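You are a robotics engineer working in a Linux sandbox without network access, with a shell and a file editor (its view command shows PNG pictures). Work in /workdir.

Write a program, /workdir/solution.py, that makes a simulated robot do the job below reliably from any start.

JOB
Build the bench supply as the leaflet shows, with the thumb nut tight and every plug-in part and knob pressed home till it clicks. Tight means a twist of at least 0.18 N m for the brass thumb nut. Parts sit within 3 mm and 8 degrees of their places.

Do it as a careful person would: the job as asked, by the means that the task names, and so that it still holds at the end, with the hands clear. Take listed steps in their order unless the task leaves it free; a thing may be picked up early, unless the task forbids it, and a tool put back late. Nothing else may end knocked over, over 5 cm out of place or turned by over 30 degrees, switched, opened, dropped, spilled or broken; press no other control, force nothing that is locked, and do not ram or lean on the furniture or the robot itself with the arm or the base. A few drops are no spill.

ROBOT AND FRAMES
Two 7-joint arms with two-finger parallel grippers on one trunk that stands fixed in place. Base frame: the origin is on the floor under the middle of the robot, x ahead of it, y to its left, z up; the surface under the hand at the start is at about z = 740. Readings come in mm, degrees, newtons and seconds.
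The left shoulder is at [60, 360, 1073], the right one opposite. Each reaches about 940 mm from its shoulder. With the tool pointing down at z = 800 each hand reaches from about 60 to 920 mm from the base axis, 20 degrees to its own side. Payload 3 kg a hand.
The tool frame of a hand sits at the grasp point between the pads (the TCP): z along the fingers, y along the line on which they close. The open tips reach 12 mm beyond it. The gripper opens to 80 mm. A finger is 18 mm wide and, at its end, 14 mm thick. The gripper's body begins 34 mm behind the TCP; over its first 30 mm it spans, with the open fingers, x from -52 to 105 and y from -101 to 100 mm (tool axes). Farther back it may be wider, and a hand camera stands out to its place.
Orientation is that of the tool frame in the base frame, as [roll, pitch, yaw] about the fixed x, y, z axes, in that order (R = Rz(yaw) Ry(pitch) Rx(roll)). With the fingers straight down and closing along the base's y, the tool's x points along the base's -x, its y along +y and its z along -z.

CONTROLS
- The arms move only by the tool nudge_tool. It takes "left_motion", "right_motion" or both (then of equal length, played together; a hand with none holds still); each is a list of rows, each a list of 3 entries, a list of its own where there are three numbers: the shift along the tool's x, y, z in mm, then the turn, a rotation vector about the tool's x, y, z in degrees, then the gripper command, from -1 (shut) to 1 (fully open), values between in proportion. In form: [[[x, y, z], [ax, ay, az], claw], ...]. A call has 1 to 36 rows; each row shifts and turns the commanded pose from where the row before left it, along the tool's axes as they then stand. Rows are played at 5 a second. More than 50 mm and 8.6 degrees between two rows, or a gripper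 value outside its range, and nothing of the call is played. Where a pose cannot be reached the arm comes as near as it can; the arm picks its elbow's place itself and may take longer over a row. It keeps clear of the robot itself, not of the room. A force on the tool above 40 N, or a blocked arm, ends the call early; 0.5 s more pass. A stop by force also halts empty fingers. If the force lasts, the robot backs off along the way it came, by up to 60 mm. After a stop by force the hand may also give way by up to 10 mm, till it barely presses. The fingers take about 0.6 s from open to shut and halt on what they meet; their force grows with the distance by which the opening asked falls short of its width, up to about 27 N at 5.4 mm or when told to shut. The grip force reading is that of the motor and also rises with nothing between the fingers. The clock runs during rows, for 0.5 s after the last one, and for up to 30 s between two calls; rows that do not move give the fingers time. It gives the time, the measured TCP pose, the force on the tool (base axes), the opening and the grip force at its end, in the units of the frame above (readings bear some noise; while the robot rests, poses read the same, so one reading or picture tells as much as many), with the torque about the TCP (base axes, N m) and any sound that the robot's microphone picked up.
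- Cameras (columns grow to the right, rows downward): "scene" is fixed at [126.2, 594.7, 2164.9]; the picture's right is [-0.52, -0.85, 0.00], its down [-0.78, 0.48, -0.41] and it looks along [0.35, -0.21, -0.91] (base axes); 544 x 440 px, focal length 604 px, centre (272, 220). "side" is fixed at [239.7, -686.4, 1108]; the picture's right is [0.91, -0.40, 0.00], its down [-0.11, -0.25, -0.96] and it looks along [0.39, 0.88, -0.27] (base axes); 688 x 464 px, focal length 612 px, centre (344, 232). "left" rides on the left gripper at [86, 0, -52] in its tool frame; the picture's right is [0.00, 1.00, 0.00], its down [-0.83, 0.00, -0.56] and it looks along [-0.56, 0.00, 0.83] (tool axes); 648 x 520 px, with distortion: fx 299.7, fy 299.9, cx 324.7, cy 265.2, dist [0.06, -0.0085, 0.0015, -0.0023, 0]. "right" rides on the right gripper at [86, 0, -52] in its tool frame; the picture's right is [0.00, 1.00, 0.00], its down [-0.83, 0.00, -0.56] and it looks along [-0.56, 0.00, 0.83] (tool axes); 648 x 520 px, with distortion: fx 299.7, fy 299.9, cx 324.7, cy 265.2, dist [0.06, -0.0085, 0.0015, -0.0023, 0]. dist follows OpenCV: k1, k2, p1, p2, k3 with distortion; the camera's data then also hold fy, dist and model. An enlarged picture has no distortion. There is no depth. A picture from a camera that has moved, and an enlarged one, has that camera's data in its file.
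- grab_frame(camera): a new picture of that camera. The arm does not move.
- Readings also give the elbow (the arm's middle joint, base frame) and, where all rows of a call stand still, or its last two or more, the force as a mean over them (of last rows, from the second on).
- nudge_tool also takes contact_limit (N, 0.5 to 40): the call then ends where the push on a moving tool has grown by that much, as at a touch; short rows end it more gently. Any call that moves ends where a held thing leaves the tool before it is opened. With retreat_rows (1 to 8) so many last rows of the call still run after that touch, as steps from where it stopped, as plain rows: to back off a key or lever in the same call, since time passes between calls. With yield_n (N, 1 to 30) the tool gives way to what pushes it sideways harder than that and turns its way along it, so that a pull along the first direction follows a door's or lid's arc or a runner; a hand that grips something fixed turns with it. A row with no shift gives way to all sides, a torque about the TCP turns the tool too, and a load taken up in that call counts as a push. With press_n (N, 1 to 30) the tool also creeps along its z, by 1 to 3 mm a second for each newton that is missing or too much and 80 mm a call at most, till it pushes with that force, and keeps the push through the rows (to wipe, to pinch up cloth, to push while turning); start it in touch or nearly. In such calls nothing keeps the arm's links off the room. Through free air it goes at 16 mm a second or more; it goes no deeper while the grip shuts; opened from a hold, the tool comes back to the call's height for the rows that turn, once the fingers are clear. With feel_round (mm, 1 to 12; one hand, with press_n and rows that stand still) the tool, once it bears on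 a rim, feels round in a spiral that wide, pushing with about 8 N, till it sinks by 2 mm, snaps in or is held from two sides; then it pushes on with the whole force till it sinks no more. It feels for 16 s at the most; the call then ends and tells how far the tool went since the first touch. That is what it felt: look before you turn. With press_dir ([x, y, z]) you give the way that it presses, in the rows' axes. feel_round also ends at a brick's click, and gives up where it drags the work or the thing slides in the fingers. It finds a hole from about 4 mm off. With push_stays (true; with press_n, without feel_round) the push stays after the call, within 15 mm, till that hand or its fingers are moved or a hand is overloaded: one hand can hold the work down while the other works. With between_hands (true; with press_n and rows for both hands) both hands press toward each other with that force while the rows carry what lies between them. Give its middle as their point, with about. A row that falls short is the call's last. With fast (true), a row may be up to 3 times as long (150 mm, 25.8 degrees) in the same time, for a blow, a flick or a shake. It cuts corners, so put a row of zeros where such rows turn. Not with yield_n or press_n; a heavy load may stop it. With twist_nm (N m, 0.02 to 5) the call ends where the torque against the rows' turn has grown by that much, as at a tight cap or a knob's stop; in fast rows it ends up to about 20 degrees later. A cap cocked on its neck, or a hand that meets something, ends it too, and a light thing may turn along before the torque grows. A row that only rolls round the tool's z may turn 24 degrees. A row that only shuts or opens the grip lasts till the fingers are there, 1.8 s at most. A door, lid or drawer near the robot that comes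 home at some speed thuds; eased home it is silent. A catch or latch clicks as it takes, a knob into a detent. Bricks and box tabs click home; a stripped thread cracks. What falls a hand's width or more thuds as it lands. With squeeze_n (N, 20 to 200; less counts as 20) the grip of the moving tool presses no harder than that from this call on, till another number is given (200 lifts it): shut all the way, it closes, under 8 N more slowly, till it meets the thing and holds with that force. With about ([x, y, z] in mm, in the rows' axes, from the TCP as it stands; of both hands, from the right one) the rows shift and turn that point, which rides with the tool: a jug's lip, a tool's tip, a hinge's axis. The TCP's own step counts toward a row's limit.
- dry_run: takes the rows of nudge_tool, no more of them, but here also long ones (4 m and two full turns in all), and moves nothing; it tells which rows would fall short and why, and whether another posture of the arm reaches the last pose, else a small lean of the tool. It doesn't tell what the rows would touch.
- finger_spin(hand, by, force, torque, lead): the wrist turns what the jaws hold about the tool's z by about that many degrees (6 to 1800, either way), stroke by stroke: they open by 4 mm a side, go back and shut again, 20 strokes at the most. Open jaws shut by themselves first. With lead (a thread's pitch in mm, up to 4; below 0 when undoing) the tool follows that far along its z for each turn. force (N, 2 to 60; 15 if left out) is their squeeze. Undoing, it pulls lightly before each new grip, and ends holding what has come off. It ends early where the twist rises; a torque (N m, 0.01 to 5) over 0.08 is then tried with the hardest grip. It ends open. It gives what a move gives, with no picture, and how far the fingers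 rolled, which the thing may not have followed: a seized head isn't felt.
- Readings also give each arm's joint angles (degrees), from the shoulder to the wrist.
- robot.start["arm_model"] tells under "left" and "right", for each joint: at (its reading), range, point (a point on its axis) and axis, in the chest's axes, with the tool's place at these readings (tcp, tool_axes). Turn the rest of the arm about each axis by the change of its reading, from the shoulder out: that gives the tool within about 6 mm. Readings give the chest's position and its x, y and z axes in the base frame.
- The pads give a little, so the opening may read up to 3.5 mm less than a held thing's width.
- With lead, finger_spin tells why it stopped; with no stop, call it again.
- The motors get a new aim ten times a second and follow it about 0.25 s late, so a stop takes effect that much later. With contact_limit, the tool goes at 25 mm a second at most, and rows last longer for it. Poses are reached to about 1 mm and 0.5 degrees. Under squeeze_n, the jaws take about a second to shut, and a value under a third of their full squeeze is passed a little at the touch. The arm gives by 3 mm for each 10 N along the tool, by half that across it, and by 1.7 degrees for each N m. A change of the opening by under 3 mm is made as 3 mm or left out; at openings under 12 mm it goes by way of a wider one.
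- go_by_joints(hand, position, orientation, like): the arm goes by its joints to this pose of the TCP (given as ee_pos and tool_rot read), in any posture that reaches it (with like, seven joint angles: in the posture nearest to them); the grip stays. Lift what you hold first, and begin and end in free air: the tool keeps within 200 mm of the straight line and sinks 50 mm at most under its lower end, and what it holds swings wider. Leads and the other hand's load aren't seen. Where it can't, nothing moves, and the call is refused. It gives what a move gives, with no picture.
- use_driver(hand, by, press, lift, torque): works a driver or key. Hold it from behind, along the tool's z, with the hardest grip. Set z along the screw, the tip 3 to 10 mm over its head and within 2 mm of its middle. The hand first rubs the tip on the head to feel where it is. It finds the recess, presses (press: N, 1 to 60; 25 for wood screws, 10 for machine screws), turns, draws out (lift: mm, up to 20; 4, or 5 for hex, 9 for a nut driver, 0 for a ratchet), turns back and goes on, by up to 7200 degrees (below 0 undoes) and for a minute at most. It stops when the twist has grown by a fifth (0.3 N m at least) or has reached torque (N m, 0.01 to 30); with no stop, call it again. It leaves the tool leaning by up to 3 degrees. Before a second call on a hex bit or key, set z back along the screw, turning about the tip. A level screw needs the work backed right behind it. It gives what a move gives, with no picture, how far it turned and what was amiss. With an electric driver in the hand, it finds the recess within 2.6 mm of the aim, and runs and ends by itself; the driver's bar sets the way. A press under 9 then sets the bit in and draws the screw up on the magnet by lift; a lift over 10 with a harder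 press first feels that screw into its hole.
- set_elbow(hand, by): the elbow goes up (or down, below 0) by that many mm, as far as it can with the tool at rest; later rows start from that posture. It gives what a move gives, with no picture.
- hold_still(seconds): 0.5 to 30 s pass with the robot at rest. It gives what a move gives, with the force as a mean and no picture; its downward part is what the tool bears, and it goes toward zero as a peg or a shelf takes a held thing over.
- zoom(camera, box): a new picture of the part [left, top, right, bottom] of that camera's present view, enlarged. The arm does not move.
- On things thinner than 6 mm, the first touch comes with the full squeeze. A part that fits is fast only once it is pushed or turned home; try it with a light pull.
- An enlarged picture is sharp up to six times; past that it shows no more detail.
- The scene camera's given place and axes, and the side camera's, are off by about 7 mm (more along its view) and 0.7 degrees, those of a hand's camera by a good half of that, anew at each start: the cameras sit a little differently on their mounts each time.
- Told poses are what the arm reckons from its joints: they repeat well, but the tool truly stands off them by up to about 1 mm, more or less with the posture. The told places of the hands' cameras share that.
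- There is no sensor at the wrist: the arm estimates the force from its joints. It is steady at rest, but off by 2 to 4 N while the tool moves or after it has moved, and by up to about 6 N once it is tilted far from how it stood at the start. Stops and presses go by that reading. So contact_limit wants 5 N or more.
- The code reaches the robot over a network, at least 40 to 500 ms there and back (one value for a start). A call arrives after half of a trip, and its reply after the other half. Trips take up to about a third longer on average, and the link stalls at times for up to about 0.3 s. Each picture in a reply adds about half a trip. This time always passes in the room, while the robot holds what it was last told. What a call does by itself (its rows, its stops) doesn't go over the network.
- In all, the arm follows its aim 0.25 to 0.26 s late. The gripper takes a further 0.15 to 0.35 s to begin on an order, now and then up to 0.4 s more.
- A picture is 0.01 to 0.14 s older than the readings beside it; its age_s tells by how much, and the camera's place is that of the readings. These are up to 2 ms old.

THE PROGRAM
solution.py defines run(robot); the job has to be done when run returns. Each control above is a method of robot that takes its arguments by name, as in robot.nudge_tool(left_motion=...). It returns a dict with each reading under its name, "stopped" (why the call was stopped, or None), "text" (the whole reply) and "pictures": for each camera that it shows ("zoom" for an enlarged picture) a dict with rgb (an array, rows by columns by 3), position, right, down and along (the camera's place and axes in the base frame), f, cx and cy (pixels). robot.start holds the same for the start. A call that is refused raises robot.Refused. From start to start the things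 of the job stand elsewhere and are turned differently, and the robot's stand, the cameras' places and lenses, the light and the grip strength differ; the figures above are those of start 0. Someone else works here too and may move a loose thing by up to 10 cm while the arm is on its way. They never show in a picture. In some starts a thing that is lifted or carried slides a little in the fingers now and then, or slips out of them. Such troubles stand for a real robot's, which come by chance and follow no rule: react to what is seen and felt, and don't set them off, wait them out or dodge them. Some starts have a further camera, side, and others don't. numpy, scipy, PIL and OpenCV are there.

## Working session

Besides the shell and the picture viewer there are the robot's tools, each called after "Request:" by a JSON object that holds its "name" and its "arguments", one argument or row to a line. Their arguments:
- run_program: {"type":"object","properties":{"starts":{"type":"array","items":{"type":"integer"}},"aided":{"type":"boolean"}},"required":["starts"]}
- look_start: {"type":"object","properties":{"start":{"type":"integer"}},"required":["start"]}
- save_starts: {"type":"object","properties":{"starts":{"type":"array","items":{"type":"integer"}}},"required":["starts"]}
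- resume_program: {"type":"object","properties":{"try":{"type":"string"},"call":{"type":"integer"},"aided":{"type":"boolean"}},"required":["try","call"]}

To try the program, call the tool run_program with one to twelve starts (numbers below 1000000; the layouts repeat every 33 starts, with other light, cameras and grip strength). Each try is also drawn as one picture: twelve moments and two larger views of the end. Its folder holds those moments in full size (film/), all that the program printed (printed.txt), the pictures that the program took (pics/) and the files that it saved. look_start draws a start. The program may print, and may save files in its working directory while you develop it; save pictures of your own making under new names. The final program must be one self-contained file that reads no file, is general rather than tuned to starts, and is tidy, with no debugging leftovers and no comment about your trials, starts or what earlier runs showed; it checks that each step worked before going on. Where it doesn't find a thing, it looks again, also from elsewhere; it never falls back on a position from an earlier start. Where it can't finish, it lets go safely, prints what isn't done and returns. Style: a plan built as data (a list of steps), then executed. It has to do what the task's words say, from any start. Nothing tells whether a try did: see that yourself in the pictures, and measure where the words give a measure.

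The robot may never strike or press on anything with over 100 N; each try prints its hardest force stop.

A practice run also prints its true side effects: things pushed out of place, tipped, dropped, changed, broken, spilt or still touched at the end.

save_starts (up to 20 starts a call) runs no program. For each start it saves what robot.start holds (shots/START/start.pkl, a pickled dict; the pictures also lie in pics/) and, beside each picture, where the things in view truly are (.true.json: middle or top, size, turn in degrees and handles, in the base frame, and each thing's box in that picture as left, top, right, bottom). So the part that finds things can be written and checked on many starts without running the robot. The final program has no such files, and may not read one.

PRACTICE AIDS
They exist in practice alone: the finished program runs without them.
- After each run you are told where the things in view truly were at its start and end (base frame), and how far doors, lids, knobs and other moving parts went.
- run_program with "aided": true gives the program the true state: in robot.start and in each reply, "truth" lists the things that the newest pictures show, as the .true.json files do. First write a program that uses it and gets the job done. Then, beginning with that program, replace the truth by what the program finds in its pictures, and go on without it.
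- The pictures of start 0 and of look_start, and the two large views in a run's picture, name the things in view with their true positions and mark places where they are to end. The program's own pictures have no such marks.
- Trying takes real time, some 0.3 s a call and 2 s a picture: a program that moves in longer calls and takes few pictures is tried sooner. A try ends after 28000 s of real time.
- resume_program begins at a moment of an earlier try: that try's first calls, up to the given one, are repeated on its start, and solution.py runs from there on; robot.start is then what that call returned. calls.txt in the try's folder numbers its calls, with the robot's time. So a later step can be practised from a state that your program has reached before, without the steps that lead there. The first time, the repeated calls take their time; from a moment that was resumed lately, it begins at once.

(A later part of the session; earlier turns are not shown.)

```bash
cd /workdir; wc -l src/*; cat build.py; cat src/a_head.py src/b_shape.py
```

```text
   96 src/a_head.py
  153 src/b_shape.py
  159 src/c_things.py
   68 src/d_arm.py
  237 src/e_view.py
  231 src/f_find.py
  110 src/g_room.py
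  175 src/h_rig.py
  257 src/i_plan.py
   40 src/j_steps.py
 1526 total
import glob, sys
src=''.join(open(f).read() for f in sorted(glob.glob('/workdir/src/*.py')))
open('/workdir/dev/lib.py','w').write(src)
if len(sys.argv)>1:
    extra=''.join('\n\n'+open(f).read() for f in sys.argv[1:] if f!='final')
    open('/workdir/solution.py','w').write(src+extra)
"""Builds the bench supply that the leaflet shows.

The hand cameras are calibrated on the board, and parts are found by matching solid models to
pictures. Parts that lie on their side are righted by passing them from the right hand to the
left, which fits everything. The job is the list PLAN; each step is checked before the next.
Units: mm, degrees, newtons. A pose is a 4 x 4 matrix.
"""
import itertools
from dataclasses import dataclass
from functools import cache, cached_property

import cv2
import numpy as np
from scipy.optimize import least_squares
from scipy.spatial import ConvexHull
from scipy.spatial.transform import Rotation


class Trouble(Exception):
    """An action did not have the intended result."""


# ---------------------------------------------------------------- poses

X, Y, Z = np.eye(3)


def unit(v):
    v = np.asarray(v, float)
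    return v / (np.linalg.norm(v, axis=-1, keepdims=True) + 1e-12)


def frame(rotation=None, at=(0, 0, 0)):
    pose = np.eye(4)
    if rotation is not None:
        pose[:3, :3] = rotation
    pose[:3, 3] = at
    return pose


def shift(*by):
    return frame(at=np.ravel(by))


def turn(axis, degrees):
    return frame(cv2.Rodrigues(np.radians(degrees) * np.asarray(axis, float))[0])


def nudged(step):
    """The pose given by three shifts and a rotation vector."""
    return shift(step[:3]) @ turn(step[3:], 1)


def inverse(pose):
    return frame(pose[:3, :3].T, -pose[:3, :3].T @ pose[:3, 3])


def step_of(pose):
    """The three shifts and the rotation vector of a pose."""
    return np.r_[pose[:3, 3], Rotation.from_matrix(pose[:3, :3]).as_rotvec(degrees=True)]


def gap(a, b):
    """Distance and angle between two poses."""
    step = step_of(inverse(a) @ b)
    return np.linalg.norm(step[:3]), np.linalg.norm(step[3:])


def carry(pose, points):
    return np.asarray(points, float) @ pose[:3, :3].T + pose[:3, 3]


def angle(a, b):
    return np.degrees(np.arccos(np.clip(unit(a) @ unit(b), -1, 1)))


def swing(a, b):
    """The least turn that takes direction a to direction b."""
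    axis = np.cross(unit(a), unit(b))
    if np.linalg.norm(axis) < 1e-6:
        axis = np.cross(a, np.roll(a, 1) * [1, -1, 2])
    return turn(unit(axis), angle(a, b))


def heading(pose):
    return np.degrees(np.arctan2(pose[1, 0], pose[0, 0]))


DOWN = turn(Y, 180)


def pointing(yaw, lean=0):
    """The tool pointing down, turned by yaw; a positive lean raises its camera."""
    return turn(Z, yaw) @ turn(Y, lean) @ DOWN


# ---------------------------------------------------------------- shapes

@dataclass
class Solid:
    """A convex piece of a shape. Its paint names a colour of PAINTS, if it has a telling one."""
    corners: np.ndarray
    paint: str = None
    bevel: float = 0.0
    outlined: bool = True

    def moved(self, pose):
        return Solid(carry(pose, self.corners), self.paint, self.bevel, self.outlined)


def cuboid(size, at=(0, 0, 0), paint=None, **more):
    signs = np.array(list(itertools.product((-0.5, 0.5), repeat=3)))
    return Solid(signs * size + at, paint, **more)


def lathed(profile, paint=None, at=(0, 0, 0), sides=28, **more):
    """A solid of revolution about z, from (radius, height) pairs."""
    around = np.arange(sides) * 2 * np.pi / sides
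    rings = [np.c_[r * np.cos(around), r * np.sin(around), np.full(sides, z)] for r, z in profile]
    return Solid(np.vstack(rings) + at, paint, **more)


def drum(radius, low, high, paint=None, **more):
    return lathed([(radius, low), (radius, high)], paint, **more)


def spread(amounts):
    """Deals samples out to items by their amounts: each sample's item and its place in 0..1."""
    ends = np.cumsum(amounts)
    marks = np.arange(0.5, ends[-1])
    item = np.searchsorted(ends, marks)
    return item, (ends[item] - marks) / np.asarray(amounts)[item]


def rescaled(weights, total):
    return total * weights / weights.sum()


def draw(weights, count):
    return spread(rescaled(weights, count))[0]


def directions_all_round(count):
    index = np.arange(count) + 0.5
    height, around = 1 - 2 * index / count, index * 2.399963
    return np.c_[np.sqrt(1 - height ** 2) * np.cos(around), np.sqrt(1 - height ** 2) * np.sin(around), height]


DIRECTIONS = directions_all_round(240)


class Shape:
    """Convex solids, sampled along their edges and over their faces."""

    def __init__(self, solids, edge_step=2.0, face_step=3.0):
        self.solids = solids
        self.corners = np.vstack([solid.corners for solid in solids])
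        self.middle = (self.corners.min(0) + self.corners.max(0)) / 2
        self.size = np.ptp(self.corners, axis=0)
        hulls = [ConvexHull(solid.corners) for solid in solids]
        self.planes = [np.unique(hull.equations.round(4), axis=0) for hull in hulls]
        edges, faces = [], []
        for number, (solid, hull) in enumerate(zip(solids, hulls)):
            samples = self.sample_faces(solid, hull, face_step)
            faces.append(samples[self.exposed(samples[:, :3], number)])
            if solid.outlined:
                samples = self.sample_edges(solid, hull, edge_step)
                samples = samples[self.exposed(samples[:, :3], number)]
                samples[:, :3] -= 0.29 * solid.bevel * (samples[:, 6:9] + samples[:, 9:12])
                edges.append(samples)
        self.edge, self.along, self.left, self.right = np.split(np.vstack(edges).astype(np.float32), 4, axis=1)
        self.crease = (self.left * self.right).sum(1) < 0.8
        faces = np.vstack(faces).astype(np.float32)
        self.face, self.normal, self.paint = faces[:, :3], faces[:, 3:6], faces[:, 6].astype(int)
        self.surface = np.vstack([self.face[self.normal[:, 2] > -0.99], self.edge])
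        self.main_paint = np.bincount(self.paint).argmax()
        self.patch, self.aspects = face_step ** 2, {}

    @staticmethod
    def sample_faces(solid, hull, step):
        a, b, c = hull.points[hull.simplices].transpose(1, 0, 2)
        item, place = spread(np.linalg.norm(np.cross(b - a, c - a), axis=1) / 2 / step ** 2)
        out, across = np.sqrt(place)[:, None], (np.arange(len(item)) * 0.618034 % 1)[:, None]
        points = a[item] + out * ((b - a)[item] + across * (c - b)[item])
        paint = list(PAINTS).index(solid.paint) if solid.paint else len(PAINTS)
        return np.c_[points, hull.equations[item, :3], np.full(len(item), paint)]

    @staticmethod
    def sample_edges(solid, hull, step):
        normals = hull.equations[:, :3]
        lines = np.array([np.r_[hull.points[np.delete(simplex, k)].ravel(), normals[i], normals[j]]
                          for i, simplex in enumerate(hull.simplices)
                          for k, j in enumerate(hull.neighbors[i])
                          if j > i and normals[i] @ normals[j] < 0.9999])
        run = lines[:, 3:6] - lines[:, :3]
        item, place = spread(np.linalg.norm(run, axis=1) / step)
        return np.c_[lines[item, :3] + place[:, None] * run[item], unit(run)[item], lines[item, 6:]]

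    def exposed(self, points, own):
        outside = np.ones(len(points), bool)
        for number, planes in enumerate(self.planes):
            if number != own:
                outside &= (points @ planes[:, :3].T + planes[:, 3]).max(1) > 0.02
        return outside

    def unblocked(self, points, eye):
        """Which points the shape itself does not hide from an eye."""
        free = np.ones(len(points), bool)
        for planes in self.planes:
            start = points @ planes[:, :3].T + planes[:, 3]
            rate = planes[:, :3] @ eye + planes[:, 3] - start
            crossing = -start / np.where(abs(rate) < 1e-9, 1e-9, rate)
            enter = np.where(rate <= -1e-9, crossing, 0).max(1).clip(0)
            leave = np.where(rate > -1e-9, crossing, 1).min(1)
            free &= (leave - enter) * np.linalg.norm(eye - points, axis=1) < 1.0
        return free

    def edges_from(self, eye, wanted=None):
        """The edge samples that show from an eye, and which of them lie on the outline."""
        sight = unit(eye - self.edge)
        left, right = (sight * self.left).sum(1), (sight * self.right).sum(1)
        outline = (left > 0) != (right > 0)
        shown = np.flatnonzero(outline | self.crease & (left > 0))
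        if wanted:
            shown = shown[wanted(self.edge[shown])]
        shown = shown[self.unblocked(self.edge[shown], eye)]
        return shown, outline[shown]

    def aspect(self, number):
        """As seen from one of DIRECTIONS: samples of the edges and of the faces that show, points
        just outside the outline, and a measure of how much shows."""
        if number not in self.aspects:
            toward = DIRECTIONS[number]
            eye = self.middle + toward * 4 * self.size.max()
            shown, outline = self.edges_from(eye)
            edges = shown[draw(1 + outline, 90)] if len(shown) else np.zeros(90, int)
            area = (unit(eye - self.face) * self.normal).sum(1).clip(0)
            facing = draw(area, 420)
            faces = facing[self.unblocked(self.face[facing], eye)]
            plane = swing(Z, toward)[:3, :2]
            flat = (self.corners - self.middle) @ plane
            ring = ConvexHull(flat).vertices
            side, place = spread(rescaled(np.linalg.norm(flat[ring] - flat[np.roll(ring, 1)], axis=1), 40))
            start, end = np.roll(ring, 1)[side], ring[side]
            outward = unit(flat[end] - flat[start])[:, ::-1] * [1, -1] @ plane.T
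            halo = self.corners[start] + place[:, None] * (self.corners[end] - self.corners[start]) + 3 * outward
            self.aspects[number] = (edges, faces[draw(np.ones(len(faces)), 140)], halo.astype(np.float32),
                                    np.sqrt(area.sum() * len(faces) / 420 * len(shown)) * self.patch)
        return self.aspects[number]
```

```bash
cd /workdir; cat src/c_things.py src/d_arm.py
```

```text
# ---------------------------------------------------------------- things

@dataclass
class Paint:
    """Ranges of hue, saturation and light (the bench has 1), and how unlike the bench it looks."""
    hue: tuple
    saturation: tuple
    light: tuple = (0, 99)
    contrast: float = 1.0


ANY_HUE = (-360, 360)
BENCH = Paint((195, 232), (0.22, 0.46), (0.5, 99))
PAINTS = {
    'red': Paint((-20, 9), (0.3, 2)),
    'orange': Paint((9, 31), (0.3, 2), (0.65, 99)),
    'copper': Paint((10, 36), (0.4, 2)),
    'yellow': Paint((33, 66), (0.3, 2)),
    'brass': Paint((30, 66), (0.3, 2)),
    'gold': Paint((-20, 70), (-1, 2), (0.7, 99), 0.5),
    'green': Paint((110, 165), (0.25, 2), (0.55, 99)),
    'blue': Paint((205, 245), (0.48, 2)),
    'black': Paint(ANY_HUE, (-1, 0.21), (0, 0.95), 0.7),
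    'silver': Paint(ANY_HUE, (-1, 0.21), (0.6, 99), 0.15),
    'white': Paint(ANY_HUE, (-1, 0.23), (1.1, 99), 0.4),
    'laminate': Paint((100, 175), (0.14, 2)),
    'paper': Paint(ANY_HUE, (-1, 0.22), (0.6, 99)),
}


def block(x, y, low, high, paint=None, at=(0, 0), **more):
    return cuboid((x, y, high - low), (*at, (low + high) / 2), paint, **more)


def ring_solids():
    arc = [(19.9 + 8.3 * np.sin(a), 8.3 * (1 - np.cos(a))) for a in np.radians([0, 22, 45, 68, 90])]
    return [lathed(arc + [(r, 28.3 - z) for r, z in arc], 'copper'), drum(28.3, 9, 19, 'yellow')]


def regulator_solids():
    fins = [block(1.4, 22, 2.5, 40, 'silver', (side * x, 0))
            for side in (-1, 1) for x in (7.3, 11.3, 15.3, 19.3)]
    return fins + [block(40, 22, 0, 2.5, 'silver'), block(38, 4.4, 2.5, 40, 'silver'),
                   block(10, 12, 9, 24.5, 'black')]


def fuse_solids(paint):
    blades = [block(0.9, 8, 0, 11, 'silver', (0, y)) for y in (-9, 9)]
    return blades + [block(9, 29.1, 11, 30, paint, bevel=0.8), block(10.1, 30, 30, 32.3, paint, bevel=0.6)]


def terminal_solids():
    holes = [block(4.4, 14.1, 12, 17, 'black', (x, 0)) for x in (-7, 0, 7)]
    screws = [drum(2.1, 22, 23.3, 'silver', at=(x, 0, 0), sides=12) for x in (-7, 0, 7)]
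    return [block(22.1, 14, 0, 23, 'green', bevel=0.8)] + holes + screws


def knob_solids(paint):
    return [drum(11, 0, 14.2, paint), lathed([(10.9, 14.2), (10.9, 17), (9.8, 18.2)], paint),
            drum(3.4, -0.05, 1, 'black')]


class Kind:
    """A sort of part. Its frame is at its middle, with z up as it sits on the board.

    turns is in how many ways it fits when turned about z. grips are where the jaws may take it:
    (direction in degrees from x, width, half the breadth of the face, its lowest and highest z)."""

    def __init__(self, name, solids, turns, grips):
        self.name, self.height = name, max(solid.corners[:, 2].max() for solid in solids)
        self.shape = Shape([solid.moved(shift(0, 0, -self.height / 2)) for solid in solids], 1, 2)
        self.round = turns > 4
        self.turns = np.array([turn(Z, 360 * k / turns) for k in range(turns)])
        self.grips = [(*grip[:3], grip[3] - self.height / 2, grip[4] - self.height / 2) for grip in grips]
        rim = self.shape.corners[ConvexHull(self.shape.corners).vertices]
        self.rim = np.vstack([rim[::len(rim) // 40 + 1], self.shape.edge[draw(np.ones(len(self.shape.edge)), 60)]])
        self.radius = np.linalg.norm(rim, axis=1).max()

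    def rests_on(self, rest):
        """Whether the part stays put when it is set down turned like this."""
        points = carry(rest, self.shape.surface)
        foot = points[points[:, 2] < points[:, 2].min() + 1.2]
        return np.ptp(foot[:, :2], axis=0).min() > 0.26 * np.ptp(points[:, 2])


def fuse(paint):
    return Kind(paint + ' fuse', fuse_solids(paint), 2, [(0, 9.5, 14, 12, 32), (90, 29.5, 4.4, 12, 32)])


def knob(paint):
    return Kind(paint + ' knob', knob_solids(paint), 24, [(0, 22, 2, 0, 17)])


RING = Kind('ring transformer', ring_solids(), 24, [(0, 56, 2, 6, 22)])
DISC = Kind('clamp disc', [drum(23, 0, 2.5, 'black'), drum(11, 2.5, 11.6, 'black'), drum(3.5, -0.05, 11.65)],
            24, [(0, 22, 2, 3, 11.6), (0, 46, 2, 0, 2.5)])
NUT = Kind('thumb nut', [drum(7, 0, 5, 'brass'), lathed([(13.7, 5), (13.7, 14.4), (13.1, 15)], 'brass'),
                         drum(3.7, -0.05, 15.05)], 24, [(0, 27.6, 2, 5, 15)])
FAN = Kind('fan', [block(18, 54, 0, 60, 'black'), block(17.6, 54, 60, 64, 'orange', bevel=0.8)],
           2, [(0, 18, 27, 0, 64), (90, 54, 9, 0, 64)])
REGULATOR = Kind('regulator', regulator_solids(), 2, [(0, 40, 11, 0, 40), (90, 22, 20, 0, 40)])
CAPACITOR = Kind('capacitor', [lathed([(9, 0), (11, 1.8), (11, 35), (10, 36)], 'blue'),
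                               drum(11.06, 27.1, 29.6, 'gold'), drum(8, 35, 36.05, 'silver')],
                 24, [(0, 22, 2, 1, 35)])
RECTIFIER = Kind('rectifier', [block(28.1, 28.1, 0, 15.8, 'silver', bevel=1), block(25, 25, 15, 16, 'black'),
                               drum(3.9, 15, 16.1, 'silver')], 4, [(0, 28, 14, 0, 16)])
RELAY = Kind('relay', [block(20, 26, 0, 5, 'black', bevel=0.4), block(19.8, 26, 5, 34, 'orange', bevel=0.8)],
             2, [(0, 20, 13, 0, 34), (90, 26, 10, 0, 34)])
RED_FUSE, BLUE_FUSE, YELLOW_FUSE = fuse('red'), fuse('blue'), fuse('yellow')
TERMINAL = Kind('terminal', terminal_solids(), 2, [(0, 22, 7, 0, 23), (90, 14, 11, 0, 23)])
RED_KNOB, WHITE_KNOB = knob('red'), knob('white')


def walled(u, v, x, y, high, paint=None, wall=3.0):
    """A socket: four walls round a pocket."""
    return [solid for side in (-1, 1) for solid in (
        block(wall, y, 0, high, paint, (u + side * (x - wall) / 2, v)),
        block(x - 2 * wall, wall, 0, high, paint, (u, v + side * (y - wall) / 2)))]


def fittings():
    """What stands on the empty board; its frame has x to the right and y to the back."""
    solids = [lathed([(3, 13), (3, 50), (1.6, 52)], at=(-103, 60, 0)),
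              lathed([(7.8, 0), (7.8, 9.5), (5, 13)], 'black', at=(-103, 60, 0))]
    solids += walled(112, 60, 25, 61, 10, 'black') + walled(-118, -6, 35, 35, 5, 'paper')
    solids += [drum(14.5, 0, 7, at=(u, -2, 0)) for u in (-72, -32, 8, 48)]
    solids += [block(12.3, 37, 0, 13, 'black', (u, -64)) for u in (-122, -88, -54)]
    for regulator, relay, terminal, pot in ((-20, 87, -10, 80), (45, 125, 34, 122)):
        solids += walled(regulator, 60, 47, 29, 8, 'black') + walled(relay, -6, 27, 33, 8, 'black')
        solids += walled(terminal, -66, 29, 21, 8)
        solids += [block(14.8, 14.8, 0, 8.7, None, (pot, -66)),
                   lathed([(2.9, 8.7), (2.9, 17.5), (1.5, 21)], at=(pot, -66, 0))]
    return solids


FITTINGS = fittings()
BOARD = Shape([block(286, 196, -1.6, 0, 'laminate'), block(292, 202, -16, -1.6, outlined=False)] + FITTINGS, 3, 4)
STANDS = [block(37, 12.3, 0, 13, 'black', (-103, y)) for y in (204, 280, 356)]
MAT = Shape([block(300, 800, -12, 0, bevel=1.5)] + STANDS, 5, 4)
TABLE_TOP = block(740, 1157, -13, -12, at=(0, -11.5))
SILL = Shape([block(60, 1100, 85, 150, at=(368, 0))], 12, 16)
WALLS = (385, 605)
LEAFLET_ON_MAT = shift(241, -12, 121) @ turn(Y, 30)
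LEAFLET_FOOT = block(170, 426, -1, 1).moved(turn(Y, -30) @ shift(8, 0, -130))
LEAFLET = Shape([block(2, 424, -149, 149, 'paper')], 6, 8)


def finger_solids(opening):
    """The two pads and then the rest of the fingers, in the tool's frame."""
    def link(side, *sections):
        return np.array([(sign * x, side * (opening / 2 + y), z)
                         for x, near, far, z in sections for sign in (-1, 1) for y in (near, far)])
    pads = [Solid(link(side, (8.8, 0, 9, -5.8), (8.8, 0, 9, 9.4)), 'black') for side in (-1, 1)]
    return pads + [Solid(link(side, *sections), outlined=False) for side in (-1, 1) for sections in (
        [(8.6, 9, 14.5, -5.8), (8.6, 9, 13, 9.2)],
        [(8.6, 9, 15, -5.8), (10.5, 19, 27, -22)],
        [(10.5, 11, 27, -22), (10.5, 11, 27, -42)])]
# ---------------------------------------------------------------- arms

class Linkage:
    """An arm's kinematics, to foresee what it reaches and in which posture."""

    def __init__(self, model, chest):
        self.zero = np.array(model['at'], float)
        self.low, self.high = np.array(model['range'], float).T
        self.points = carry(chest, model['point'])
        self.axes = unit(model['axis']) @ chest[:3, :3].T
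        self.tool = chest @ frame(Rotation.from_matrix(np.transpose(model['tool_axes'])).as_matrix(),
                                  model['tcp'])

    def forward(self, joints):
        """The tool's pose, and a point and the axis of each joint."""
        moved, points, axes = np.eye(4), [], []
        for point, axis, by in zip(self.points, self.axes, joints - self.zero):
            points.append(moved[:3, :3] @ point + moved[:3, 3])
            axes.append(moved[:3, :3] @ axis)
            joint = turn(axis, by)
            joint[:3, 3] = point - joint[:3, :3] @ point
            moved = moved @ joint
        return moved @ self.tool, np.array(points), np.array(axes)

    def slack(self, joints):
        return np.minimum(joints - self.low, self.high - joints)

    def descend(self, goal, joints):
        """Joint angles for a pose, near the given ones, with the elbow up and off the limits."""
        joints = np.array(joints, float)
        for _ in range(60):
            pose, points, axes = self.forward(joints)
            spin = cv2.Rodrigues(goal[:3, :3] @ pose[:3, :3].T)[0].ravel()
            miss = np.r_[(goal[:3, 3] - pose[:3, 3]) / 300, spin]
            jacobian = np.vstack([np.cross(axes, pose[:3, 3] - points).T / 300, axes.T])
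            spread = jacobian.T @ np.linalg.inv(jacobian @ jacobian.T + 1e-3 * np.eye(6))
            wish = np.maximum(self.low + 20 - joints, 0) - np.maximum(joints - self.high + 20, 0)
            wish[2] -= 0.25 * joints[2]
            free = np.linalg.svd(jacobian)[2][-1]
            step = np.degrees(spread @ miss) + 0.6 * free * (free @ wish)
            step *= min(1, 20 / (abs(step).max() + 1e-9))
            before, joints = joints, np.clip(joints + step, self.low + 4, self.high - 4)
            if abs(joints - before).max() < 0.08:
                break
        return joints if np.linalg.norm(miss) < 0.005 else None

    def solve(self, goal, near=None):
        """The most comfortable posture for a pose, or None if it is out of reach."""
        if near is not None:
            return self.descend(goal, near)
        wrist = goal[:3, 3] - 210 * goal[:3, 2] - self.points[0]
        if np.linalg.norm(wrist) > 830:
            return None
        bearing = np.degrees(np.arctan2(wrist[1], wrist[0])) * self.axes[0, 2]
        seed = np.array([bearing, 10, 0, 120, 0, 50, 0.0])
        pose, _, axes = self.forward(seed)
        roll = (heading(goal) - heading(pose)) * np.sign(axes[6, 2])
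        rolls = [r for r in roll + 360 * np.arange(-2, 3) if self.low[6] - 50 < r < self.high[6] + 50]
        found = [self.descend(goal, np.r_[seed[:6], np.clip(r, self.low[6] + 8, self.high[6] - 8)])
                 for r in rolls]
        return min((q for q in found if q is not None), key=self.strain, default=None)

    def strain(self, joints):
        """How near a posture comes to the limits, the stretch and a low elbow; 0 is easy."""
        slack = self.slack(joints) - [0, 0, 0, 8, 0, 0, 0]
        return np.maximum(1 - slack / 22, 0).sum() + max(abs(joints[2]) - 30, 0) / 40
```

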